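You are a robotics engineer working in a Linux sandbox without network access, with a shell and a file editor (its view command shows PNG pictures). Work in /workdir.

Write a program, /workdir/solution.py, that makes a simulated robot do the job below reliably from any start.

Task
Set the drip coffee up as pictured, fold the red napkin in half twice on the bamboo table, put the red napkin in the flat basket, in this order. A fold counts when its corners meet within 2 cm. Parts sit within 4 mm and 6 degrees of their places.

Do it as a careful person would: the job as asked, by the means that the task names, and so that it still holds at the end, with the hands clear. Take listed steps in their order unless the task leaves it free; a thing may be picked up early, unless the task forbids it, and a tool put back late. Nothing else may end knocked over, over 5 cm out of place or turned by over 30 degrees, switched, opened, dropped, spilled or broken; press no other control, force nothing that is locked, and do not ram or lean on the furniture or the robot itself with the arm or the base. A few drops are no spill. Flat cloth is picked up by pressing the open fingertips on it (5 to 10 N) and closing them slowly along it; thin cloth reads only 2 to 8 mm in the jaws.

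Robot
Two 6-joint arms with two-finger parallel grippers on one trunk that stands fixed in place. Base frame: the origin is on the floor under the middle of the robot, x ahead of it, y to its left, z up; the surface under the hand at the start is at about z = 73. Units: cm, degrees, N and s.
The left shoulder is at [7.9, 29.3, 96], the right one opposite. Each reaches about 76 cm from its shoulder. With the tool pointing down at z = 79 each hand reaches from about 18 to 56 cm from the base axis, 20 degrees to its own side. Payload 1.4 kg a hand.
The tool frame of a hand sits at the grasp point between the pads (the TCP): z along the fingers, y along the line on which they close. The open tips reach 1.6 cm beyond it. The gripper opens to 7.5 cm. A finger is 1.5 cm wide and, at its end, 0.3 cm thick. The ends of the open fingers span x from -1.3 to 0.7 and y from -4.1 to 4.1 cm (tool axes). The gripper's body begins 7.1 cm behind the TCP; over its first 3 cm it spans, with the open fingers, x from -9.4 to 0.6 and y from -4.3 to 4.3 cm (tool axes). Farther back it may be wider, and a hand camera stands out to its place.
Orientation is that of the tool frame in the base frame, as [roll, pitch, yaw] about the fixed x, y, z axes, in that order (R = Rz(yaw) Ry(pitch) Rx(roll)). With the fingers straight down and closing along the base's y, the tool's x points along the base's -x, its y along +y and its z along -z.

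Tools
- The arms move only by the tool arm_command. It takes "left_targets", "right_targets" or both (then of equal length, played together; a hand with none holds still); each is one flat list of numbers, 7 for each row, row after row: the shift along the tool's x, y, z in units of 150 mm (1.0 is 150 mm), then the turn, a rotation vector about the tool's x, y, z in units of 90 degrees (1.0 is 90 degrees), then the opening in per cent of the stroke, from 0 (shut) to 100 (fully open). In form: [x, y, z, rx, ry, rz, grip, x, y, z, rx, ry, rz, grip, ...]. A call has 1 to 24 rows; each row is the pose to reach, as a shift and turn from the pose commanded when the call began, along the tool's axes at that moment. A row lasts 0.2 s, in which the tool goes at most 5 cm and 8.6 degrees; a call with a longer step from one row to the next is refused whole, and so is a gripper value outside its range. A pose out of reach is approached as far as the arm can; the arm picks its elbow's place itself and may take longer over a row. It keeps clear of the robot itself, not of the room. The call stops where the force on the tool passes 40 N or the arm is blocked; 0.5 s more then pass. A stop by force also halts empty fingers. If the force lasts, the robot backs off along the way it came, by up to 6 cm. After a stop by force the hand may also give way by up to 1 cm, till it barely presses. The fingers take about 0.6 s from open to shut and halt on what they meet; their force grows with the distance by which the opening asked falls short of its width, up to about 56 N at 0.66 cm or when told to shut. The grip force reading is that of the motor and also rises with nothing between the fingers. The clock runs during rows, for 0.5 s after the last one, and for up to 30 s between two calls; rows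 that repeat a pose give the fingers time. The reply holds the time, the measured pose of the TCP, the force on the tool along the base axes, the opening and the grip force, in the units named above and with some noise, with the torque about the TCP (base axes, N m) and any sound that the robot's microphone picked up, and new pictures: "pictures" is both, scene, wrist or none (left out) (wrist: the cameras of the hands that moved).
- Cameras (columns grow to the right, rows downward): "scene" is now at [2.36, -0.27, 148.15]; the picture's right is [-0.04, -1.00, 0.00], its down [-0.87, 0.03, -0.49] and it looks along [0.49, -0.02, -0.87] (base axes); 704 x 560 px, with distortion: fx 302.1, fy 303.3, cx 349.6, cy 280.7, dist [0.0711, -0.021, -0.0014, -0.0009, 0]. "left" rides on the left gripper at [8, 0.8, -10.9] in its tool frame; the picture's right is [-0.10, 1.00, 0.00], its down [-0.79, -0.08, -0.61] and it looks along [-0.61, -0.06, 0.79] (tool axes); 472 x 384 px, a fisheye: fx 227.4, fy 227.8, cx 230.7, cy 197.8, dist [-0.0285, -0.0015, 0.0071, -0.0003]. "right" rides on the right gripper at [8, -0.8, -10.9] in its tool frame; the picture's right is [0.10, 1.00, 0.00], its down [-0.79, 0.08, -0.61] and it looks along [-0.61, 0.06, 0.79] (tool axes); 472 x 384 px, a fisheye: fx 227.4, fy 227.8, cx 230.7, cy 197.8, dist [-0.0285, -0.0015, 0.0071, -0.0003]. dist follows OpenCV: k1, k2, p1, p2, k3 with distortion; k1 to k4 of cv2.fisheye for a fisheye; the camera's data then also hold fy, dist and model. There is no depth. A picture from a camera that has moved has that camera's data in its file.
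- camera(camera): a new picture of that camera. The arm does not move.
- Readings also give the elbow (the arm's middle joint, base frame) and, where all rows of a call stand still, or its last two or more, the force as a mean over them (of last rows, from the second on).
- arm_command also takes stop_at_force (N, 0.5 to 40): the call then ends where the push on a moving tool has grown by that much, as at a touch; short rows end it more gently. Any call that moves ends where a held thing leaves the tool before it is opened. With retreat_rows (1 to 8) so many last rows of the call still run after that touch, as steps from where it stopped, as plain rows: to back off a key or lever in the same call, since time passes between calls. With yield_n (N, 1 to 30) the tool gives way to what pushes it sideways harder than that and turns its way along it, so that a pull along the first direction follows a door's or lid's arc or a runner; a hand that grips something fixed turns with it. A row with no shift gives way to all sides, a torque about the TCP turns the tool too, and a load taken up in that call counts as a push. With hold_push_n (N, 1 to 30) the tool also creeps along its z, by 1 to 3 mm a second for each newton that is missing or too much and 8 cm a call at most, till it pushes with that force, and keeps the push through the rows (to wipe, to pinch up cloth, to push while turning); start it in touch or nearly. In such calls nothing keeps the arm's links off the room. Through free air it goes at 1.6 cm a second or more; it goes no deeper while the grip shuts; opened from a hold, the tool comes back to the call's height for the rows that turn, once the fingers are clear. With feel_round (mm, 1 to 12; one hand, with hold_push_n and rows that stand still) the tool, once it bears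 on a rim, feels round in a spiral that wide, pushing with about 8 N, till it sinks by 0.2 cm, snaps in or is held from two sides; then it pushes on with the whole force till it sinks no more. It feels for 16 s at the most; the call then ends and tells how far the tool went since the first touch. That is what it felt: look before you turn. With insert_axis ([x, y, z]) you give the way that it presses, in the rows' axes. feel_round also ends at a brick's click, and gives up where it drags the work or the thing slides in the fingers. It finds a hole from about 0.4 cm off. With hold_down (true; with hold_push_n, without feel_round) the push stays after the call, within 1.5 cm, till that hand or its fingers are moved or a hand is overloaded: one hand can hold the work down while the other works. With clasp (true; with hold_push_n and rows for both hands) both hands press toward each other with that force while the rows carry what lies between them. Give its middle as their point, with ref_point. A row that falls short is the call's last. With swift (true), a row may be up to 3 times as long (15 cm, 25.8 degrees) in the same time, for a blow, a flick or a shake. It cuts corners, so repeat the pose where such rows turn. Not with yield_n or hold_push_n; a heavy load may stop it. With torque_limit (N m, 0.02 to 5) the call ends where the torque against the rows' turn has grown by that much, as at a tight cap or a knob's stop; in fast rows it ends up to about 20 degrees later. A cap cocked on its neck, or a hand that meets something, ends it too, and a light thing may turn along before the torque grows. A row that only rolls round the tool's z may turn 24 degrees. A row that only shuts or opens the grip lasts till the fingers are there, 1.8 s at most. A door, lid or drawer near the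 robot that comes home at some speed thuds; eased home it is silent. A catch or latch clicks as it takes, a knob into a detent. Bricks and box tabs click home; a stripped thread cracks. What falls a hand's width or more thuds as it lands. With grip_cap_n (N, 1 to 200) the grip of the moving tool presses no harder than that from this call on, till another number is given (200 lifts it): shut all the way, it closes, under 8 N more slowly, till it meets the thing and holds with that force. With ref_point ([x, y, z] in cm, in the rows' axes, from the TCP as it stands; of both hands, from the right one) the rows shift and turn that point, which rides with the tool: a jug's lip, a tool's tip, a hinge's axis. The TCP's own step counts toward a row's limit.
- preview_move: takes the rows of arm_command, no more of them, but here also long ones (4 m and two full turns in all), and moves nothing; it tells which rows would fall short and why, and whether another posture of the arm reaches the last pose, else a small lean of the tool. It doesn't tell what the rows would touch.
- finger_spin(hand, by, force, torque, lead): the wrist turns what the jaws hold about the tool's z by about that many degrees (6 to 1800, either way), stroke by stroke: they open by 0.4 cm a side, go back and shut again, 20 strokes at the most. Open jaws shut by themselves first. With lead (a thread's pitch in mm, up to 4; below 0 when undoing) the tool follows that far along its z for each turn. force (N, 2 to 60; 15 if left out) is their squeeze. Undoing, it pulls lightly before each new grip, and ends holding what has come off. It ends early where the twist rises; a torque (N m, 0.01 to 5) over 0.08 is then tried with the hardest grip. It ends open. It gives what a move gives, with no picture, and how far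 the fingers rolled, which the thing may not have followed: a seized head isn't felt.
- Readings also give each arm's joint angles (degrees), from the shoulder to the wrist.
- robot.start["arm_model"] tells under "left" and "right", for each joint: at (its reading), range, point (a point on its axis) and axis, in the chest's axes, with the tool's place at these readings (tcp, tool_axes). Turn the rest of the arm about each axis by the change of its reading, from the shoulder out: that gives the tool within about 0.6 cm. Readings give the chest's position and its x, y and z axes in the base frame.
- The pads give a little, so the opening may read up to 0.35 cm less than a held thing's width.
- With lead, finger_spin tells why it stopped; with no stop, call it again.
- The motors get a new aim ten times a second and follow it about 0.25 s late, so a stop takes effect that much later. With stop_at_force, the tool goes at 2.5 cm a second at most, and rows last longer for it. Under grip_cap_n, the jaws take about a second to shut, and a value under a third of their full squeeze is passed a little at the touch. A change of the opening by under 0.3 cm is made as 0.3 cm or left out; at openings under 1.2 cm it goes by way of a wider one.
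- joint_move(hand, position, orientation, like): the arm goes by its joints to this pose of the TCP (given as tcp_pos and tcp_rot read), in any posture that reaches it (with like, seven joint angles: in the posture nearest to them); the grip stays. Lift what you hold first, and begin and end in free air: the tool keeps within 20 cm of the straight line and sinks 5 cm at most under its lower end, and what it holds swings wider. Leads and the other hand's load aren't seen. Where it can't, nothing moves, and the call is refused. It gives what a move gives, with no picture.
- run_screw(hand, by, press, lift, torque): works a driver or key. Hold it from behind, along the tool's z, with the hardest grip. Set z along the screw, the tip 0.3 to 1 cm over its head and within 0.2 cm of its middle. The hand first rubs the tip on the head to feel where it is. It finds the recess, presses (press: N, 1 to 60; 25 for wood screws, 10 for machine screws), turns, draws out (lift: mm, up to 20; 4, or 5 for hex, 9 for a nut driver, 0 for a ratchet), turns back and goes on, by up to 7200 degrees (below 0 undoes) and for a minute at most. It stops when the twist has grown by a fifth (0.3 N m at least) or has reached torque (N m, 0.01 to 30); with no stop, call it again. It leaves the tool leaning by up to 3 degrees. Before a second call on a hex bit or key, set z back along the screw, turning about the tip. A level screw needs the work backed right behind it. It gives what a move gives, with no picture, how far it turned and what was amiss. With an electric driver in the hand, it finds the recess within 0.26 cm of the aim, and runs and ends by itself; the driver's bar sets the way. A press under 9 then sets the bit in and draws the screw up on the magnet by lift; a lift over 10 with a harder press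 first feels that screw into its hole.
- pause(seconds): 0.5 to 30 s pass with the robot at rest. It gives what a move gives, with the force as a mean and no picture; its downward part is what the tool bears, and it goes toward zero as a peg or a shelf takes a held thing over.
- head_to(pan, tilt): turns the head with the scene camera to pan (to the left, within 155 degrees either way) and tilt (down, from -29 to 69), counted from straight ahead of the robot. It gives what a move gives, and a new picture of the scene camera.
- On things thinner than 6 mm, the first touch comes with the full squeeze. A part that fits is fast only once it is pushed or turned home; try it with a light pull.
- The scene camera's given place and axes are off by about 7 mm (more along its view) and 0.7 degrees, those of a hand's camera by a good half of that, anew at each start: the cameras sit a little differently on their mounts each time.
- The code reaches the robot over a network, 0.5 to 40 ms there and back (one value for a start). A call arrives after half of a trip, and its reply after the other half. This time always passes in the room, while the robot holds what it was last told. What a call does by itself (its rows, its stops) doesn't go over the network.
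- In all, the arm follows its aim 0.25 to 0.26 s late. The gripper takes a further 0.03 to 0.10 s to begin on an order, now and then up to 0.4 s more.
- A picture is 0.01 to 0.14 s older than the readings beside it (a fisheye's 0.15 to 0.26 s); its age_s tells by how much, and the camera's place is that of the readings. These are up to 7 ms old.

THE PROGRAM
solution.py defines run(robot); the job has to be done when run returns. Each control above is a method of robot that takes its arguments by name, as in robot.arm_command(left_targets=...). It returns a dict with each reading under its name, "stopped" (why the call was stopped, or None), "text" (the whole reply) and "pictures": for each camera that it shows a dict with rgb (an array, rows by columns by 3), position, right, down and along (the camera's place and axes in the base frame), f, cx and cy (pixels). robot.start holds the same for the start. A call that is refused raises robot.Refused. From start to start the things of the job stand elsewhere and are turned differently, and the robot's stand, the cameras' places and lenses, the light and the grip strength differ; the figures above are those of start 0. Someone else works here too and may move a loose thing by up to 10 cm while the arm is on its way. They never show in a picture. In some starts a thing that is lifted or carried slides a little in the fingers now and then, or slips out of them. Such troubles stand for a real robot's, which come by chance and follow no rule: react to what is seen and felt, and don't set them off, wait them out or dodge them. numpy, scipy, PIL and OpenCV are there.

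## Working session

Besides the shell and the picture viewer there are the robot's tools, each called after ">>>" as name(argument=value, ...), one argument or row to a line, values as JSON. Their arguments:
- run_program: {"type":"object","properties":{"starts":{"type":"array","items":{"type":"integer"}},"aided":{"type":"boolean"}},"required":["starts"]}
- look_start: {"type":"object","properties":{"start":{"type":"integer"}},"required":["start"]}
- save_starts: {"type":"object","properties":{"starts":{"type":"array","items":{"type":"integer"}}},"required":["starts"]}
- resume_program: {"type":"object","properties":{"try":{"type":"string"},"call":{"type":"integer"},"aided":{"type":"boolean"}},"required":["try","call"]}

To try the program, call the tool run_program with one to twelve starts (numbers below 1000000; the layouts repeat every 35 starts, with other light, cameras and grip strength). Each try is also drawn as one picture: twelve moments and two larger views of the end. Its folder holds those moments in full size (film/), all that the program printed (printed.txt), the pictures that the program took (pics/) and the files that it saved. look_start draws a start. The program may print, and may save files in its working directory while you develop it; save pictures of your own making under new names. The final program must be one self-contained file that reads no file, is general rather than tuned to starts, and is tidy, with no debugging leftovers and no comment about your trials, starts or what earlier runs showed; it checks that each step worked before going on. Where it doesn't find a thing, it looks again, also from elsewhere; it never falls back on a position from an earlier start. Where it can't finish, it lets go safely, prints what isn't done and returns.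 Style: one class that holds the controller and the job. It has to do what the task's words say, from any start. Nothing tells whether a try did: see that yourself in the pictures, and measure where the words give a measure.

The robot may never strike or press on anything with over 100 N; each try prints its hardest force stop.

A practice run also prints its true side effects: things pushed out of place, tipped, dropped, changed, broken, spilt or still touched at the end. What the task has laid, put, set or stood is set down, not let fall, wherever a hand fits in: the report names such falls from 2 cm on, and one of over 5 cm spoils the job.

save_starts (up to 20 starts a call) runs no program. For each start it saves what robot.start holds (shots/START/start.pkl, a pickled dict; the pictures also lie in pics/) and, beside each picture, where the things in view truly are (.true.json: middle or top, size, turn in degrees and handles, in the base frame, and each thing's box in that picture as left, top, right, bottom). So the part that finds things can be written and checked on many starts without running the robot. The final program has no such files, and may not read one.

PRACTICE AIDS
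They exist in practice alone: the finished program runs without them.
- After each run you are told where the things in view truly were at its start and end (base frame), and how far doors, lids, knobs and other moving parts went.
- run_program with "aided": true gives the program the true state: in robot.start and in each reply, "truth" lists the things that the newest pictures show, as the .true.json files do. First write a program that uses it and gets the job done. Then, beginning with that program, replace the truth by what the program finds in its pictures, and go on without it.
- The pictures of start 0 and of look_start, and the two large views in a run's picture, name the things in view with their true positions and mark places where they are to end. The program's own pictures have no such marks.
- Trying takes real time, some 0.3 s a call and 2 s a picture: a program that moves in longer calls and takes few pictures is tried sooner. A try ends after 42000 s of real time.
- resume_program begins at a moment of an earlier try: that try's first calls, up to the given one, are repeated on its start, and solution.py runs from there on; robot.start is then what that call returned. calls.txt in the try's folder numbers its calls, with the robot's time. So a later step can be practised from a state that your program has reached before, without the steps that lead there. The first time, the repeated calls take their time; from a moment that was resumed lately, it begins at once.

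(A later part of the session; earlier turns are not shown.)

```bash
cd /workdir; cat src/45_cloth.py src/50_class.py
```

```text
# ---------------------------------------------------------------- how the hands hold cloth

SQUARE = 30.3
CHECK = 1.94  # the period of the napkin's pattern
PINCH_FORCE, SLIDE_FORCE = 8, 6
# A pinch of so many layers: the opening, the extra share of the push that the inner finger bears, how much
# lower the outer one sweeps, and the share of the closing by which the hand follows.
PINCHES = {1: (5.0, 0.2, 0.0, 0.45), 2: (5.0, 0.0, 0.2, 0.45), 4: (4.4, 0.1, 0.45, 0.48)}
# The second fold's way down: how far the hands are along and up, how long the lower half then is if the corners
# are going to meet, and by how much they overshoot for each centimetre that it is shorter.
LANDING = [(-7, 7, 0, 0), (-2.8, 6, 0, 0), (-1.3, 3.4, 15.35, 0.7), (0, 1.6, 15.65, 0.5)]


def strains(hand, pose, gap, poses):
    """What speaks against a pose: joint limits, reach and nearby things."""
    farther = shift(*2.5 * outward(hand, pose[:3, 3])) @ pose
    short = norm((links(hand, joints(hand, farther))[-1] - farther)[:3, 3])
    rising, parts = [shift(z=z) @ pose for z in (0, 2, 4, 6)], {name: poses[name] for name in STACKING}
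    room = min(clearance([pose], gap, poses, ('table', 'basket')), clearance(rising, gap, parts) - 0.5)
    return np.array([max(6 - leeway(hand, pose), 0) / 2.2 + 2 * short, 1.7 * max(1.5 - room, 0)])


def ease(aims, poses, guesses=None, level=(), fixed=None, gap=0.0, upright=10, onward=(0, 0, 0)):
    """For each hand's spot and yaw, the tool's pose with the least swing, lean and roll that reach it with ease.

    Also returns these tilts. The hands in level keep both fingertips equally high, and fixed holds the pose
    of a hand that stays where it is.
    """
    def unpack(values):
        tilts = {hand: tilt * [1, 1, hand not in level] for hand, tilt in zip(aims, values.reshape(-1, 3))}
        tools = {hand: tips_pose(spot, yaw + tilts[hand][0], *tilts[hand][1:]) for hand, (spot, yaw) in aims.items()}
        return tools, tilts

    def faults(values):
        tools, tilts = unpack(values)
        both = {**(fixed or {}), **tools}
        parts = [[1.7 * max(margin - room_between(both), 0) if len(both) > 1 else 0]]
        for hand, tilt in tilts.items():
            parts += [(tilt - [0, upright, 0]) / ([15, 10, 1] if hand in level else [30, 40, 30]),
                      strains(hand, shift(*onward) @ tools[hand], gap, poses)]
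        return np.concatenate(parts)

    margin = 1.8 + 0.15 * max(np.ptp([spot for spot, _ in aims.values()], axis=0).max() - 14, 0)
    starts = [np.ravel([(guesses or {}).get(hand, (0, upright, 0)) for hand in aims]), np.tile([0, 30, 0], len(aims))]
    fits = [least_squares(faults, start + 0.1, x_scale=10, ftol=0.01, max_nfev=15) for start in starts]
    return unpack(min(fits, key=lambda fit: fit.cost).x)


def gathering(pose, way, start, gap, step, follow):
    """The pose and gap of a hand that has gone from one gap to another on cloth that lies toward way.

    It follows by a share of the change, so that the inner finger stays, and rolls to keep the outer one a step lower.
    """
    pivot = shift(*carry(pose, TIPS) + way * gap / 2) @ turn(2, heading(way))
    roll = np.degrees(step / max(start + 0.3, 1.5) - step / max(gap + 0.3, 1.5))
    return shift(*way * (start - gap) * follow) @ pivot @ turn(1, roll) @ invert(pivot) @ pose, gap


def flat_frame(point, yaw):
    return shift(*point[:2], TABLE) @ turn(2, yaw)


def line_aims(frame, x, z, width, facings):
    """Each hand's spot and yaw for holding the ends of a line, x ahead of its frame and z over it."""
    return {hand: (carry(frame, [x, -SIDE[hand] * width / 2, z]), heading(frame[:2, 0]) + 90 * facing)
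            for hand, facing in facings.items()}


def trailing(path, yaw):
    """Which way the folded napkin trails at each further spot of a path along which it is drawn."""
    tail, yaws = path[0] - 13 * turn(2, yaw)[:3, 0], []
    for start, end in zip(path, path[1:]):
        for spot in np.linspace(start, end, 12):
            tail = spot + 13 * (tail - spot) / norm(tail - spot)
        yaws.append(heading(end - tail))
    return yaws


def strip_site(poses, edge, limit):
    """Where the first fold's open side is laid, no farther left than limit: a frame with x toward the fold.

    The strip points at the robot, keeps off the other things, and lets the hands finish both folds within easy reach.
    """
    area = np.array([[x, y, 0, 2.5] for x in np.linspace(0, 19, 5) for y in np.linspace(-15, 15, 7)])
    sites = []
    for slant, y in itertools.product(range(10, 31, 4), range(-10, 36)):
        site = flat_frame([0, y], slant - 90)
        site = shift(max(np.clip(36, edge + 4.2, edge + 5.5), 27.5) - carry(site, area[:, :3])[:, 0].min()) @ site
        balls = np.column_stack([carry(site, area[:, :3]), area[:, 3]])
        room = min(distance(balls, name, pose) for name, pose in poses.items() if name in RINGS)
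        reaches = [norm(carry(site, spot)[:2] - [6, -30 * SIDE[hand]])
                   for hand, spot in (('left', [4.5, 14, 0]), ('right', [28, 0, 0]), ('right', [3.5, -14, 0]))]
        stretch = np.sum(np.maximum(np.subtract(reaches, [56, 48, 50]), 0) ** 2)
        crowding = 10 * max(-room, 0) + 5 * max(balls[:, 1].max() - limit, 0)
        sites.append((crowding + (stretch + slant) / 10 + abs(y - 10) / 50, len(sites), site))
    return min(sites)[2]


# ---------------------------------------------------------------- the controller and the job

# The filter's blocks of six numbers, each with its mean and standard deviation at the start. A joint's
# error is an offset, a sag under its load, a lag behind its last motion, and a play that any move renews.
ARM_ERRORS = {'offset': ([0] * 6, [1.5, 1.5, 1.5, 2, 2, 3]),
              'sag': ([0, 0.03, 0.1, 0.8, 0.8, 0], [0, 0.12, 0.25, 0.7, 0.7, 0.2]),
              'lag': ([0.12, 0.03, 0.03, 0, 0.05, 0.05], [0.06, 0.05, 0.06, 0.06, 0.07, 0.05]),
              'play': ([0] * 6, [0.07, 0.08, 0.1, 0.2, 0.25, 0.15]),
              'mount': ([0] * 6, [0.25, 0.25, 0.45, 0.4, 0.4, 0.4])}
BLOCKS = {'scene': ([0] * 6, [0.7, 0.7, 1.0, 0.7, 0.7, 0.7]), 'glance': ([0] * 6, [0.08] * 6),
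          **{(hand, kind): prior for hand in SIDE for kind, prior in ARM_ERRORS.items()},
          **{name: ([0] * 6, [0] * 6) for name in (*RINGS, 'napkin')}}
SLOT = {key: slice(6 * i, 6 * i + 6) for i, key in enumerate(BLOCKS)}
# The share of a thing's edges that a picture has to show for it to count as seen.
SEEN = {'server': 0.47, 'phin': 0.5, 'lid': 0.55, 'tea': 0.5, 'press': 0.5, 'pot': 0.45, 'tumbler': 0.4,
        'basket': 0.45, 'napkin': 0.55}
# The score that a search's find has to reach.
FOUND = {'server': 0.5, 'phin': 0.35, 'lid': 0.45, 'tea': 0.18, 'press': 0.38, 'pot': 0.25, 'tumbler': 0.24,
         'basket': 0.38}


class Job:
    """A step that can't be done raises RuntimeError; the job then lets go, looks again and tries anew."""

    def __init__(self, robot):
        self.robot, self.reading = robot, robot.start
        self.x = np.concatenate([mean for mean, _ in BLOCKS.values()]).astype(float)
        self.spread = np.diag(np.concatenate([sigma for _, sigma in BLOCKS.values()]) ** 2)
        self.anchor, self.holder, self.fixtures, self.missed = {}, {}, {'table': shift(z=TABLE)}, set(FOUND)
        self.aim = {hand: self.read(hand) for hand in SIDE}
        self.gap = {hand: self.reading[hand + '_finger_gap'] for hand in SIDE}
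        self.q = {hand: joints(hand, self.read(hand)) for hand in SIDE}
        self.loads = {hand: joint_loads(hand, self.q[hand]) for hand in SIDE}
        self.sense = {hand: np.zeros(6) for hand in SIDE}
        self.mount = {hand: invert(self.read(hand)) @ camera_pose(robot.start['pictures'][hand]) for hand in SIDE}
        self.pictures, self.placed, self.adrift, self.tilts = {}, [], set(), {}
        self.cloth = self.corners = self.edge = self.origin = None
        self.yaw = 0.0

    # ------------------------------------------------------------ the belief

    def read(self, hand):
        roll, pitch, yaw = self.reading[hand + '_tcp_rot']
        return shift(*self.reading[hand + '_tcp_pos']) @ turn(2, yaw) @ turn(1, pitch) @ turn(0, roll)

    def joint_errors(self, hand, x, loads):
        offset, sag, lag, play = (x[SLOT[hand, kind]] for kind in ('offset', 'sag', 'lag', 'play'))
        return offset + sag * loads - lag * self.sense[hand] + play

    def tool(self, hand, x=None):
        """Where the hand truly is."""
        x = self.x if x is None else x
        return links(hand, self.q[hand] + self.joint_errors(hand, x, self.loads[hand]))[-1]

    def tools(self):
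        return {hand: self.tool(hand) for hand in SIDE}

    def reading_for(self, hand, pose):
        """What the hand reads when it truly is at pose."""
        q = joints(hand, pose)
        q -= self.joint_errors(hand, self.x, joint_loads(hand, q))
        return links(hand, np.clip(q, JOINT_LOW + 1, JOINT_HIGH - 1))[-1]

    def eye(self, camera, x=None):
        x = self.x if x is None else x
        if camera == 'scene':
            return self.pictures['scene']['pose'] @ twist(x[SLOT['scene']] + x[SLOT['glance']])
        return self.tool(camera, x) @ self.mount[camera] @ twist(x[SLOT[camera, 'mount']])

    def pose(self, name, x=None):
        x = self.x if x is None else x
        local = self.anchor[name] @ twist(x[SLOT[name]])
        return self.tool(self.holder[name], x) @ local if self.holder.get(name) else local

    def poses(self):
        return {**self.fixtures, **{name: self.pose(name) for name in self.anchor}}

    def columns(self, *owners):
        """The filter's entries that belong to these things, hands or cameras."""
        owners += ('glance',) * ('scene' in owners) + tuple(self.holder.get(owner) for owner in owners)
        return [i for key, slot in SLOT.items() if (key if isinstance(key, str) else key[0]) in owners
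                for i in range(slot.start, slot.stop)]

    def learn(self, miss, *owners):
        """Updates the filter with the knowledge that miss(x) is a standard normal error."""
        prior = self.x
        for _ in range(3):
            value, slope = derive(miss, self.x, self.columns(*owners))
            gain = np.linalg.solve(slope @ self.spread @ slope.T + np.eye(len(value)), slope @ self.spread).T
            before, self.x = self.x, prior - gain @ (value - slope @ (self.x - prior))
            if abs(self.x - before).max() < 0.3:
                break
        rest = np.eye(len(prior)) - gain @ slope
        self.spread = rest @ self.spread @ rest.T + gain @ gain.T

    def forget(self, key, kept, sigma):
        """Keeps only a share of what is known of a block, and adds new doubt."""
        slot, kept = SLOT[key], np.broadcast_to(kept, 6)
        self.x[slot] *= kept
        self.spread[slot] *= kept[:, None]
        self.spread[:, slot] *= kept
        self.spread[slot, slot] += np.diag(np.square(sigma))

    def put(self, name, pose, sigma):
        self.anchor[name], self.holder[name] = pose, None
        self.forget(name, 0, sigma)

    def loosen(self, name, slide, angle):
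        """Allows for a thing's having moved: over its support, or between the pads."""
        if self.holder[name]:
            lever = invert(self.anchor[name]) @ shift(*PAD)
            slope = derive(lambda v: untwist(lever @ twist(v) @ invert(lever)), np.zeros(6), range(6))[1]
            slope *= [slide, 0.005, slide, angle / 10, angle, angle / 10]
            self.spread[SLOT[name], SLOT[name]] += slope @ slope.T
        elif self.pose(name)[2, 3] > TABLE + 0.6:
            self.forget(name, 1, [slide / 2, slide / 2, slide / 2, angle, angle, 0])
        else:
            self.forget(name, 1, [slide, slide, 0, 0, 0, angle])

    def hand_over(self, name, holder):
        """Lets a thing ride with a hand from now on, or with none."""
        def local(x):
            return (invert(self.tool(holder, x)) if holder else np.eye(4)) @ self.pose(name, x)

        anchor, change = local(self.x), np.eye(len(self.x))
        change[SLOT[name]] = derive(lambda x: untwist(invert(anchor) @ local(x)), self.x, self.columns(name, holder))[1]
        self.spread = change @ self.spread @ change.T
        self.x[SLOT[name]] = 0
        self.anchor[name], self.holder[name] = anchor, holder

    def note(self, reply):
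        self.reading = reply
        for hand in SIDE:
            q = joints(hand, self.read(hand))
            moved, self.q[hand] = q - self.q[hand], q
            if abs(moved).max() > 0.12:
                self.loads[hand] = joint_loads(hand, q)
                self.sense[hand] = np.clip(self.sense[hand] + moved / 0.2, -1, 1)
                kept = np.exp(-abs(moved) / 1.0 - 0.1)
                self.forget((hand, 'play'), kept, np.sqrt(1 - kept ** 2) * ARM_ERRORS['play'][1])
                self.forget((hand, 'offset'), 1, np.full(6, 0.015 * np.sqrt(abs(moved).max())))
                for name in (name for name, holder in self.holder.items() if holder == hand):
                    self.loosen(name, 0.02 + 0.003 * abs(moved).max(), 0.2 + 0.03 * abs(moved).max())

    # ------------------------------------------------------------ looking

    def develop(self, camera, picture):
        picture = self.pictures[camera] = dict(picture, planes=colour_planes(picture['rgb']))
        if camera == 'scene':
            picture.update(pose=camera_pose(picture), clear=np.ones(picture['planes'].shape[:2], np.float32))
            self.forget('glance', 0, BLOCKS['glance'][1])
        else:
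            tool = invert(self.eye(camera)) @ self.tool(camera)
            picture['clear'] = hand_mask(picture, tool, self.reading[camera + '_finger_gap'])
        picture['tint'] = table_tint(picture)
        return picture

    def register(self, picture, relative, edges_at, enough, *owners):
        """Fits edges whose pose in the camera's frame is relative(x), and learns from them if enough are found."""
        guess = relative(self.x)
        slope = derive(lambda x: untwist(invert(guess) @ relative(x)), self.x, self.columns(*owners))[1]
        spread = slope @ self.spread @ slope.T
        pose, share, evidence = fit_edges(picture, guess, spread, edges_at)
        if enough - 0.15 < share < enough + 0.15:
            freer = fit_edges(picture, guess, 5 * spread, edges_at)
            if freer[1] > share + 0.25:
                pose, share, evidence = freer
        if share >= enough:
            self.learn(lambda x: evidence[0] @ untwist(invert(pose) @ relative(x)) - evidence[1], *owners)
        return share >= enough

    def see_fingers(self, hand, picture):
        """Learns from the fingers' outline how the camera sits on the hand."""
        picture = dict(picture, planes=colour_planes(picture['rgb']), clear=np.ones(picture['rgb'].shape[:2], 'f4'))
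        edges = finger_edges(self.reading[hand + '_finger_gap'])
        return self.register(picture, lambda x: invert(self.mount[hand] @ twist(x[SLOT[hand, 'mount']])),
                             lambda _: edges, 0.6, hand)

    def see(self, camera, name):
        """Looks for a thing in a camera's last picture: True if seen, False if it isn't there, None if unsure."""
        picture, eye, poses = self.pictures[camera], self.eye(camera), self.poses()

        def edges_at(pose):
            edges = unhidden_edges(name, {**poses, name: eye @ pose}, eye[:3, 3])
            if len(edges) == 0:
                return edges
            return edges[sample(picture['clear'], project(picture, carry(pose, edges[:, :3]))) > 0.9]

        def relative(x):
            return invert(self.eye(camera, x)) @ self.pose(name, x)

        guess = relative(self.x)
        shown, whole = len(edges_at(guess)), len(thing_edges(name, poses[name], eye[:3, 3]))
        if shown < max(10, 0.3 * whole):
            return None
        if self.register(picture, relative, edges_at, SEEN[name], camera, name):
            return True
        if name in self.placed or self.sunk(name) or shown < 0.6 * whole and not self.holder[name]:
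            return None
        spread = self.spread.copy()
        self.loosen(name, 0.8, 6)
        if self.register(picture, relative, edges_at, SEEN[name] + 0.1, camera, name):
            return True
        self.spread = spread
        return False

    def observe(self, camera, picture):
        """Updates the belief from a picture."""
        self.develop(camera, picture)
        for name in SEEN:
            seen = self.see(camera, name) if name in self.anchor else None
            if seen is not None:
                self.missed = self.missed - {name} if seen else self.missed | {name}

    def search(self, camera, strictness=1.0):
        """Searches the table in a camera's last picture for the missed things; tells whether all are found."""
        for name in FOUND:
            if name not in self.missed or self.holder.get(name):
                continue
            others = {other: self.pose(other) for other in self.anchor.keys() - self.missed - set(self.placed)}
            for score, pose in find_on_table(self.pictures[camera], self.eye(camera), name):
                middle = np.append(carry(pose, [0, 0, 0.6]), 1.0)
                if score > FOUND[name] * strictness and middle[0] > (self.edge or 0) - 3 and all(
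                        distance(middle, *other) > 0 for other in others.items() if other[0] in FOUND):
                    self.put(name, pose, [1, 1, 0.02, 0.1, 0.1, 3])
                    if self.see(camera, name) or strictness == 1:
                        self.missed.discard(name)
                        break
            for part in self.placed if name == 'server' else []:
                self.put(part, seat(part, self.poses()), [0.5, 0.5, 0.1, 1.5, 1.5, 0])
        return not self.missed & {name for name in FOUND if not self.holder.get(name)}

    def survey(self):
        """Parks the hands and finds what is not where it was: with the scene camera, then with a hand's."""
        for pan, tilt, aside in ((-6, 58, 0), (-14, 62, 5), (4, 54, 8)):
            for hand in sorted(SIDE, key=lambda hand: self.read(hand)[0, 3]):
                self.park(hand, aside)
            self.note(self.robot.head_to(pan=pan, tilt=tilt))
            self.observe('scene', self.reading['pictures']['scene'])
            if self.search('scene'):
                return
        for x, y in [] if self.load('right') else itertools.product((28, 42), (-35, -18, 0)):
            self.travel('right', tool_pose([x, y, 96], heading(outward('right', [x, y]))), look=True)
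            if self.search('right', 0.7):
                return
        raise RuntimeError('not found: ' + ', '.join(sorted(self.missed)))

    # ------------------------------------------------------------ moving

    def play(self, rows, look=False, **options):
        """Sends rows of (commanded pose, opening in cm) for one or both hands; tells whether all of them ran."""
        count = len(next(iter(rows.values())))
        for first in range(0, count, 24):
            targets = {}
            for hand, line in rows.items():
                back = invert(self.aim[hand])
                targets[hand + '_targets'] = [
                    float(value) for pose, gap in line[first:first + 24]
                    for value in (*untwist(back @ pose) / np.repeat([15, 90], 3), np.clip(100 * gap / STROKE, 0, 100))]
            last = first + 24 >= count
            self.note(self.robot.arm_command(pictures='wrist' if look and last else 'none', **targets, **options))
            cut = self.reading['stopped'] or 'out of reach' in self.reading['text']
            for hand, line in rows.items():
                self.aim[hand], self.gap[hand] = line[first:first + 24][-1]
                if cut or 'hold_push_n' in options:
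                    self.aim[hand] = self.read(hand)
                    self.adrift.add(hand)
            for name, holder in self.holder.items():
                if holder and self.gap[holder] == 0 and not self.holds(holder, GRIPS[name][0]):
                    self.hand_over(name, None)
                    self.put(name, shift(*self.pose(name)[:2, 3], TABLE), [2, 2, 0.02, 0.1, 0.1, 3])
                    self.missed.add(name)
                    raise RuntimeError(f'the {name} slipped out of the fingers')
            if cut:
                return False
        for hand in rows if look else []:
            self.observe(hand, self.reading['pictures'][hand])
        return True

    def settle(self, hand):
        """Makes the commanded pose known again after a call that left it unknown. For free air only."""
        if hand in self.adrift:
            self.aim[hand] = self.read(hand)
            with contextlib.suppress(self.robot.Refused):
                self.note(self.robot.joint_move(hand=hand, position=self.reading[hand + '_tcp_pos'],
                                                orientation=self.reading[hand + '_tcp_rot'],
                                                like=self.reading[hand + '_joint angles']))
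                self.adrift.discard(hand)

    def glide(self, ways, gap=None, speed=3.0, look=False, rest=0, **options):
        """Moves hands together through commanded poses, easing into and out of each."""
        rows = {hand: [] for hand in ways}
        for leg in range(len(next(iter(ways.values())))):
            ends = {hand: ([self.aim[hand]] + way)[leg:leg + 2] for hand, way in ways.items()}
            if all(abs(a - b).max() < 1e-3 for a, b in ends.values()):
                continue
            cruise = max(steps_between(a, b, speed, 2.7 * speed) for a, b in ends.values())
            pace = np.minimum(1, (np.minimum(np.arange(cruise + 2), np.arange(cruise + 2)[::-1]) + 1) / 3)
            pace = pace if cruise > 1 else np.ones(1)
            for hand, (a, b) in ends.items():
                rows[hand] += [blend(a, b, share) for share in np.cumsum(pace) / pace.sum()]
        for hand, line in rows.items():
            line += [ways[hand][-1]] * max(rest, 2 * look, len(line) == 0)
        return self.play({hand: [(pose, self.gap[hand] if gap is None else gap) for pose in line]
                          for hand, line in rows.items()}, look, **options)

    def go(self, hand, *poses, **options):
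        """Moves a hand through true poses."""
        return self.glide({hand: [self.reading_for(hand, pose) for pose in poses]}, **options)

    def nudge(self, hand, pose, wiggle=0.0, **options):
        """Corrects a hand by what it lacks of a true pose nearby, so that friction is made up for.

        The command never lies more than a light push under the hand. A wiggle circles round it on the way.
        """
        wanted = self.reading_for(hand, pose)
        lead = untwist(invert(wanted) @ self.aim[hand] @ invert(self.tool(hand)) @ pose)
        lead *= np.repeat([min(1, 1.0 / (norm(lead[:3]) + 1e-9)), min(1, 1.0 / (norm(lead[3:]) + 1e-9))], 3)
        aim = wanted @ twist(lead)
        aim[2, 3] = max(aim[2, 3], self.read(hand)[2, 3] - 1.1)
        if wiggle:
            phases = np.linspace(0, np.pi, 22)
            way = [shift(*wiggle * np.sin(a) ** 0.5 * turn(2, np.degrees(6 * a))[:2, 0]) @ aim for a in phases[:-1]]
            return self.play({hand: [(pose, self.gap[hand]) for pose in way + [aim] * 3]}, **options)
        return self.glide({hand: [aim]}, **{'speed': 0.7, **options})

    def load(self, hand):
        for name, holder in self.holder.items():
            if holder == hand:
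                return name, invert(self.tool(hand)) @ self.pose(name)
        return None

    def travel(self, hand, goal, spared=(), **options):
        """Takes a hand to a true pose, over whatever stands between."""
        gap = max(self.reading[hand + '_finger_gap'], options.get('gap') or 0)
        way, _ = plan_route(hand, self.tools(), goal, gap, self.poses(), spared, self.load(hand))
        if hand in self.adrift or options.get('gap', STROKE) < gap - 0.1:
            self.go(hand, way.pop(0))
            self.settle(hand)
        if not self.go(hand, *way, **options):
            raise RuntimeError('the arm did not get to where it was sent')

    def park(self, hand, aside=0):
        """Takes a hand out of the scene camera's way; what it holds stays upright."""
        goal = tool_pose([22 - aside / 2, -(41 + aside) * SIDE[hand], 100], -20 * SIDE[hand])
        if self.load(hand):
            lean = np.degrees(np.arccos(-self.tool(hand)[2, 2]))
            goal = tool_pose([28, -(50 + aside) * SIDE[hand], 93], -40 * SIDE[hand], lean)
        if norm((self.tool(hand) - goal)[:3, 3]) > 3.5:
            self.travel(hand, goal)

    def fingers(self, hand, gap, rows=3, **options):
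        line = [(self.aim[hand], value) for value in np.linspace(self.reading[hand + '_finger_gap'], gap, rows + 1)[1:]]
        return self.play({hand: line + line[-1:] * 2}, **options)
```

```bash
cd /workdir; cat src/60_coffee.py src/80_run.py; cat tmp/dbg.py tmp/x2.py tmp/vars.py
```

```text
    # ------------------------------------------------------------ the coffee

    def off_seat(self, name, aside=(0, 0, 0)):
        """A part's distance from its place, or from a spot aside of it, level and in height, and its tilt."""
        miss = invert(shift(*aside) @ seat(name, self.poses())) @ self.pose(name)
        return norm(miss[:2, 3]), miss[2, 3], np.degrees(np.arccos(min(miss[2, 2], 1)))

    def sunk(self, name):
        """Whether the press has dipped into the cup, where little of it shows."""
        if name != 'press' or 'phin' not in self.anchor:
            return False
        level, height, _ = self.off_seat(name)
        return level < 1.5 and height < STACKING[name][2] + 0.8

    def between_pads(self, hand, name, x):
        held = invert(self.tool(hand, x)) @ self.pose(name, x)
        return np.array([carry(held, [0, 0, GRIPS[name][1] + 1])[1] / 0.06, held[1, 2] / np.radians(0.7)])

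    def holds(self, hand, width):
        return abs(self.reading[hand + '_finger_gap'] - width) < 0.7

    def withdraw(self, hand, rise, **options):
        """Draws a hand back from a thing: upward, and along the fingers where they lean."""
        start = self.tool(hand)
        back = -start[:3, 2] * [1, 1, 0]
        self.go(hand, shift(*(back * rise * 0.7)) @ shift(z=rise) @ start, speed=1.5, **options)

    def sighted(self, name, hand):
        """Whether a thing is where it should be; if the hand's last picture missed it, it looks from higher up."""
        if name in self.missed:
            self.go(hand, shift(z=6) @ self.tool(hand), speed=2.0, look=True)
        return name not in self.missed

    def grasp(self, name, hand, grip, width, above):
        """Comes down on a thing and closes the fingers on it; grip gives the hand's pose from the thing's."""
        def goal(rise=0.0):
            return shift(z=rise) @ grip(self.pose(name))

        self.park('left' if hand == 'right' else 'right')
        planned = self.pose(name)[:3, 3]
        self.travel(hand, goal(above), gap=opening(width), look=True)
        if not self.sighted(name, hand) or norm(self.pose(name)[:3, 3] - planned) > 1.5:
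            raise RuntimeError(f'the {name} has been moved')
        self.go(hand, goal(above), goal(0.3), speed=1.5, look=True)
        for _ in range(5):
            if (abs(goal() - self.tool(hand))[:3, 3] < [0.2, 0.2, 0.3]).all():
                break
            self.nudge(hand, goal(), look=True)
        if norm((goal() - self.tool(hand))[:3, 3]) > 0.7:
            raise RuntimeError(f'the {name} is not between the fingers')
        self.fingers(hand, width + 0.5, 2, grip_cap_n=GRIP_FORCE)
        self.fingers(hand, 0, 1, grip_cap_n=GRIP_FORCE)
        if not self.holds(hand, width):
            raise RuntimeError(f'the fingers missed the {name}')

    def take(self, name, hand, lean, yaw):
        """Grips a part and lifts it a little."""
        width, height = GRIPS[name]
        self.grasp(name, hand, lambda pose: grip_pose(name, pose[:3, 3], yaw, lean), width, HEIGHTS[name] - height + 3)
        self.origin = self.pose(name)[:3, 3], yaw
        self.forget(name, 1, [0.15, 0.15, 0.03, 1.5, 1.5, 0])
        self.learn(lambda x: self.between_pads(hand, name, x), hand, name)
        self.hand_over(name, hand)
        self.go(hand, shift(z=2) @ self.tool(hand), speed=1.0, look=True)

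    def holding_at(self, hand, foot, yaw):
        """The hand's pose that has the held part at foot, as upright as the arm's reach allows."""
        back = invert(self.load(hand)[1])
        back = turn(2, 90 - heading(back[:2, 1])) @ back
        poses = [shift(*foot) @ turn(2, yaw) @ turn(1, -tilt) @ back for tilt in range(9)]
        return max(poses, key=lambda pose: min(leeway(hand, pose), 2))

    def let_go(self, name, hand, rest):
        """Opens the fingers on a part that should come to rest at the given pose, and looks at it."""
        self.fingers(hand, GRIPS[name][0] + 0.5, 3)
        self.put(name, rest, [0.12, 0.12, 0.1, 1.5, 1.5, 0])
        self.missed.discard(name)
        self.fingers(hand, min(GRIPS[name][0] + 1.3, STROKE), 2, look=True)
        self.withdraw(hand, HEIGHTS[name] - GRIPS[name][1] + 2, look=True)

    def set_down(self, name, hand, yaw):
        """Brings the held part over its place, lowers it in and lets go.

        The hand's camera tells least how far away the part is, so further tries aim a little nearer and farther.
        """
        depth, aside = STACKING[name][2], np.zeros(3)

        def over(rise):
            return self.holding_at(hand, seat(name, self.poses())[:3, 3] + aside + [0, 0, rise], yaw)

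        def step(rise, wiggle=0.0):
            for support in supports(name):
                self.loosen(support, 0.02 + wiggle / 5, 0.15)
            self.nudge(hand, over(rise), wiggle, look=True)
            return self.off_seat(name, aside)[:2]

        self.travel(hand, over(depth + 2), supports(name), speed=2.0, look=True)
        if 'server' in self.missed:
            self.survey()
            self.travel(hand, over(depth + 2), supports(name), speed=2.0, look=True)
        for attempt, farther in enumerate((0, -0.2, 0.2, 0, -0.4, 0.4)):
            aside = farther * turn(2, yaw)[:3, 0]
            level, height, _ = self.off_seat(name, aside)
            for _ in range(7):
                if level < 0.1 and depth + 0.15 < height < depth + 1.0:
                    break
                level, height = step(max(depth + 0.6, height - 0.7))
            stalls = 0
            while height > (0.5 if name == 'press' else 0.15) and stalls < (1 if height < 0.3 else 3):
                before = height
                level, height = step(max(height - 0.9, -0.2), (0.2 + 0.04 * attempt) * stalls)
                stalls += height > before - 0.12
            if height < max(0.35, depth / 4):
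                break
            self.go(hand, shift(z=max(depth + 1 - height, 0.8)) @ self.tool(hand), speed=0.7, look=True)
        else:
            raise RuntimeError(f'the {name} does not go into its place')
        self.let_go(name, hand, seat(name, self.poses()))

    def stand(self, name, hand, foot, yaw):
        """Stands a held part on a free spot."""
        self.travel(hand, self.holding_at(hand, foot + [0, 0, 1.5], yaw), speed=2.0, look=True)
        for _ in range(5):
            if self.pose(name)[2, 3] > foot[2] + 0.15:
                self.nudge(hand, self.holding_at(hand, foot, yaw), look=True)
        self.let_go(name, hand, shift(*self.pose(name)[:2, 3], foot[2]))

    def set_aside(self, name):
        foot, hand, lean, yaw_up, yaw_down = plan_aside(name, self.poses(), self.cloth, self.edge)
        self.take(name, hand, lean, yaw_up)
        self.stand(name, hand, foot, yaw_down)

    def slide_server(self, way, hand, width, grip):
        """Grips a ring of the empty server and slides it over the table."""
        self.grasp('server', hand, lambda pose: pose @ grip, width, 4)
        self.put('server', way[-1], [0.8, 0.8, 0.02, 0.1, 0.1, 5])
        self.go(hand, *(pose @ grip for pose in way[1:]), speed=0.7)
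        self.fingers(hand, opening(width))
        self.withdraw(hand, 4, look=True)
        self.survey()

    def make_room(self):
        """Brings the empty server's rings within easy reach; the part nearest to it may have to give way."""
        for _ in range(3):
            poses = self.poses()
            merit = seating_merit(poses)
            slide = plan_slide(poses, self.cloth, merit + 0.6 if merit > 0 else 2) if merit < 3.3 else None
            if slide:
                self.slide_server(*slide)
            elif merit > 0:
                return
            else:
                self.set_aside(min(STACKING, key=lambda name: norm((poses[name] - poses['server'])[:3, 3])))
        if seating_merit(self.poses()) < 0:
            raise RuntimeError('the server is out of reach')

    def place(self, name):
        def plan():
            return plan_part(name, self.poses(), seat(name, self.poses())[:3, 3])

        merit, hand, lean, yaw_up, yaw_down = plan()
        if merit < 0:
            self.set_aside(name)
            merit, hand, lean, yaw_up, yaw_down = plan()
        if merit < 0:
            raise RuntimeError(f'there is no room to handle the {name}')
        self.take(name, hand, lean, yaw_up)
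        self.set_down(name, hand, yaw_down)
        if not self.sighted(name, hand) or (np.abs(self.off_seat(name)) > [0.4, 0.4, 5]).any():
            raise RuntimeError(f'the {name} does not sit in its place')
        self.placed.append(name)

    # ------------------------------------------------------------ the whole job

    def release(self):
        """Sets down what the hands hold, and lets go."""
        pinching = [hand for hand in SIDE if self.holds_cloth(hand)]
        if pinching:
            for hand in pinching:
                self.settle(hand)
            drop = min(clearance([self.tool(hand)], 0, self.poses()) for hand in pinching) - 2
            self.glide({hand: [shift(z=-max(drop, 0)) @ self.aim[hand]] for hand in pinching}, speed=1.5)
        for hand in SIDE:
            if self.load(hand):
                name = self.load(hand)[0]
                self.go(hand, shift(z=STACKING[name][2] + 1.5) @ self.tool(hand), speed=1.0)
                self.stand(name, hand, *self.origin)
            elif self.gap[hand] == 0:
                self.fingers(hand, min(self.reading[hand + '_finger_gap'] + 2, STROKE))
                self.withdraw(hand, 3)

    def attempt(self, step, *arguments):
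        """Does a step of the job; after a trouble it lets go, looks and tries again. Tells whether it is done."""
        for tries in range(4):
            try:
                if tries:
                    self.release()
                    for hand in SIDE:
                        self.forget((hand, 'offset'), 1, np.full(6, 0.5))
                    self.survey()
                step(*arguments)
                return True
            except (RuntimeError, self.robot.Refused) as trouble:
                print(trouble)
        return False

    def begin(self):
        self.find_napkin()
        self.fixtures['card'] = shift(*self.pose('server')[:3, 3]) @ CARD

    def finish(self):
        self.release()
        for hand in sorted(SIDE, key=lambda hand: self.read(hand)[0, 3]):
            self.park(hand)

    def run(self):
        for hand in SIDE:
            self.see_fingers(hand, self.robot.start['pictures'][hand])
        steps = [('finding the things', self.begin), ('making room', self.make_room),
                 *((f'setting up the {name}', self.place, name) for name in STACKING),
                 ('folding the napkin', self.fold), ('putting the napkin in the basket', self.stow)]
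        while steps and self.attempt(*steps[0][1:]):
            del steps[0]
        for _ in range(2):
            with contextlib.suppress(RuntimeError, self.robot.Refused):
                self.finish()
        print('Not done: ' + ', '.join(words for words, *_ in steps) if steps else 'Done.')


def run(robot):
    Job(robot).run()


# ======== DEBUG WRAPPER (development only)
import pickle, time, sys, traceback, copy
np.set_printoptions(precision=2, suppress=True, linewidth=220)
NM = {'server': 'coffee server', 'basket': 'flat basket', 'phin': 'phin cup', 'tea': 'small tea cup', 'pot': 'milk pot', 'lid': 'phin lid', 'press': 'phin press', 'tumbler': 'small tumbler'}
_fit = fit_edges
SHARES = []
def fit_edges(*a):
    r = _fit(*a); SHARES.append(r[1]); return r
class Dbg(Job):
    def __init__(s, robot):
        s.f = open('out.txt', 'w'); s.pk = open('log.pkl', 'wb'); s.part = 0; s.truth = {}; s.n = 0; s.nobs = 0; s.t0 = time.time()
        Job.__init__(s, robot); s.take_truth(robot.start)
    def P(s, *a): print(*a, file=s.f, flush=True)
    def take_truth(s, r):
        for t in r.get('truth') or []: s.truth[t['name']] = t
    def where(s): return '>'.join(f.name for f in traceback.extract_stack() if f.name in Job.__dict__ and f.name not in ('run', 'note', 'play', 'glide', 'attempt', 'place', 'step', 'observe', 'go', 'fold', 'stow', 'glance'))[-60:]
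    def state(s): return copy.deepcopy({k: v for k, v in s.__dict__.items() if k not in ('robot', 'f', 'pk', 'pictures', 'reading')} | {'reading': {k: v for k, v in s.reading.items() if k not in ('pictures', 'text')}})
    def note(s, r):
        s.n += 1; s.take_truth(r); Job.note(s, r)
    def play(s, rows, look=False, **o):
        try: return Job.play(s, rows, look, **o)
        finally: s.report(rows)
    def report(s, rows):
        r = s.reading
        for h in rows:
            s.P('#%d t%.0f w%.0f' % (s.n, r['clock'], time.time() - s.t0), s.where(), h[0], len(rows[h]), s.tool(h)[:3, 3], 'lag', (s.read(h) - s.aim[h])[:3, 3], 'F', r[h + '_force'], 'gap', r[h + '_finger_gap'], r[h + '_finger_force'], (r['stopped'] or ''.join(str(v) for k, v in r.items() if 'out of reach' in k))[:90])
    def see(s, c, name):
        k = len(SHARES); r = Job.see(s, c, name)
        if SHARES[k:]: s.line += ' %s%s%s' % (name[:3], {True: ':', False: '!', None: '?'}[r], '/'.join('%d' % (100 * v) for v in SHARES[k:]))
        return r
    def observe(s, c, p):
        if s.pk.tell() > 33e6: s.part += 1; s.pk = open('log%d.pkl' % s.part, 'wb')
        pickle.dump(dict(i=s.nobs, n=s.n, where=s.where(), cam=c, pic={k: v for k, v in p.items() if k != 'rgb'}, png=cv2.imencode('.png', p['rgb'])[1], state=s.state()), s.pk); s.pk.flush()
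        s.line = ''; r = Job.observe(s, c, p); extra = ''
        for name in STACKING:
            if name in s.anchor and name not in s.placed and all(n in s.anchor for n in supports(name)):
                d = s.pose(name)[:3, 3] - seat(name, s.poses())[:3, 3]; extra = ' | %s off %s tilt %.1f' % (name, d, s.off_seat(name)[2])
                sup = STACKING[name][0]
                if NM[name] in s.truth and NM[sup] in s.truth:
                    def mid(n): return carry(s.pose(n), [0, 0, {'server': .95}.get(n) or max(b[2] for b in BODIES[n]) / 2])
                    extra += ' ERR %s ttilt %s' % (mid(name) - mid(sup) - np.subtract(s.truth[NM[name]]['centre'], s.truth[NM[sup]]['centre']), s.truth[NM[name]].get('tilt'))
                break
        s.P('  obs%d' % s.nobs, c[0], s.line, extra); s.nobs += 1
        return r
def run(robot):
    j = Dbg(robot); import builtins
    def pr(*a, **k):
        if 'file' not in k: j.P('>>', *a)
        else: builtins.print(*a, **k)
    globals()['print'] = pr
    try: j.run()
    except (Exception, KeyboardInterrupt):
        j.P(traceback.format_exc()); print(traceback.format_exc()[-100:])
    j.P('END', j.n, time.process_time())

import os
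K=os.getcwd().split('start')[-1]
V=dict(coffee=1,cap=800,stow=1,rs=1.05,inset=.5,deep=2.0)
V.update(VARS.get(int(K.split('_')[0]),{}))
def tc(s): return np.array(s.truth['red napkin']['own_corners'])
_obs=Dbg.observe
def obs(s,c,p):
    r=_obs(s,c,p)
    if 'red napkin' in s.truth and 'tea' in s.placed:
        C=tc(s);s.P('    NAP',s.nobs-1,c[0],*(C-[0,0,73]),s.truth['red napkin'].get('lies_open'))
    return r
Dbg.observe=obs
def spot(s,hand,frame,side,within):
    f=Job.spot_corner(s,hand,frame,side,within);s.P('    hem',hand[0],within,'from',frame[:2,3],'by',f);return f
Dbg.spot_corner=spot
def press(s,ways,share,force):
    Job.press(s,ways,share,force)
    for h in ways: s.P('@ pressed',h[0],'obs',s.nobs-1,'miss [0 0] z %.2f'%carry(s.tool(h),TIPS)[2],'roll %.1f'%(s.lever(h,ways[h])/s.gap[h]*2),s.tilts.get(h))
Dbg.press=press
_att=Job.attempt
def att(s,step,*a):
    if step.__name__=='begin': s.P(VARS.get(int(K.split('_')[0])))
    if not V['coffee'] and step.__name__ in('place','make_room'):
        if a: s.placed.append(a[0]);s.put(a[0],seat(a[0],s.poses()),[0]*6)
        return True
    if step.__name__=='stow' and not V['stow']: raise KeyboardInterrupt('end')
    if step.__name__=='fold' and not V['coffee']:
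        for k in range(3):
            try: step();return True
            except RuntimeError as e:
                s.P('>>',e)
                if 'layers' not in str(e): break
        raise KeyboardInterrupt('end')
    if step.__name__=='place' and getattr(s,'skip',0):
        s.placed.append(a[0]);s.missed.discard(a[0]);return True
    r=_att(s,step,*a)
    if not r: s.skip=1
    if not r: s.P('FAILED',step.__name__,*a)
    if a==('tea',): s.P('COFFEE DONE at call',s.n);pickle.dump(s.state(),open('coffee.pkl','wb'))
    if not r and step.__name__ in('place','make_room'):
        with contextlib.suppress(RuntimeError): s.release()
        if a: s.placed.append(a[0]);s.missed.discard(a[0])
        return True
    return r
Dbg.attempt=att
_note=Dbg.note
def note(s,r):
    _note(s,r)
    if r['clock']>(V['cap'] if V['coffee'] else 520): raise KeyboardInterrupt('cap')
Dbg.note=note
if not V['coffee']:
    def see(s,c,name): return None if name in s.placed else _see(s,c,name)
    _see=Dbg.see;Dbg.see=see
def _wrap(n):
    def f(s,*a):
        t=carry(s.tool('left'),TIPS);r=getattr(Job,n)(s,*a);s.P('@',n,'%.2f'%float(r),'obs',s.nobs-1,carry(s.tool('left'),TIPS)-t if n=='gauge' else '');return r
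    setattr(Dbg,n,f)
for n in('gauge','shortfall','strain'): _wrap(n)
def _fn(s):
    r=Job.find_napkin(s);s.P('@ found obs',s.nobs-1,'yaw %.0f edge %.1f'%(s.yaw,s.edge),r,'mid',s.cloth.mean(0)[:2],'in basket',carry(invert(s.pose('basket')),s.cloth.mean(0))[:2],'%.0f'%heading(s.pose('basket')[:2,0]));return r
Dbg.find_napkin=_fn

VARS={}
```

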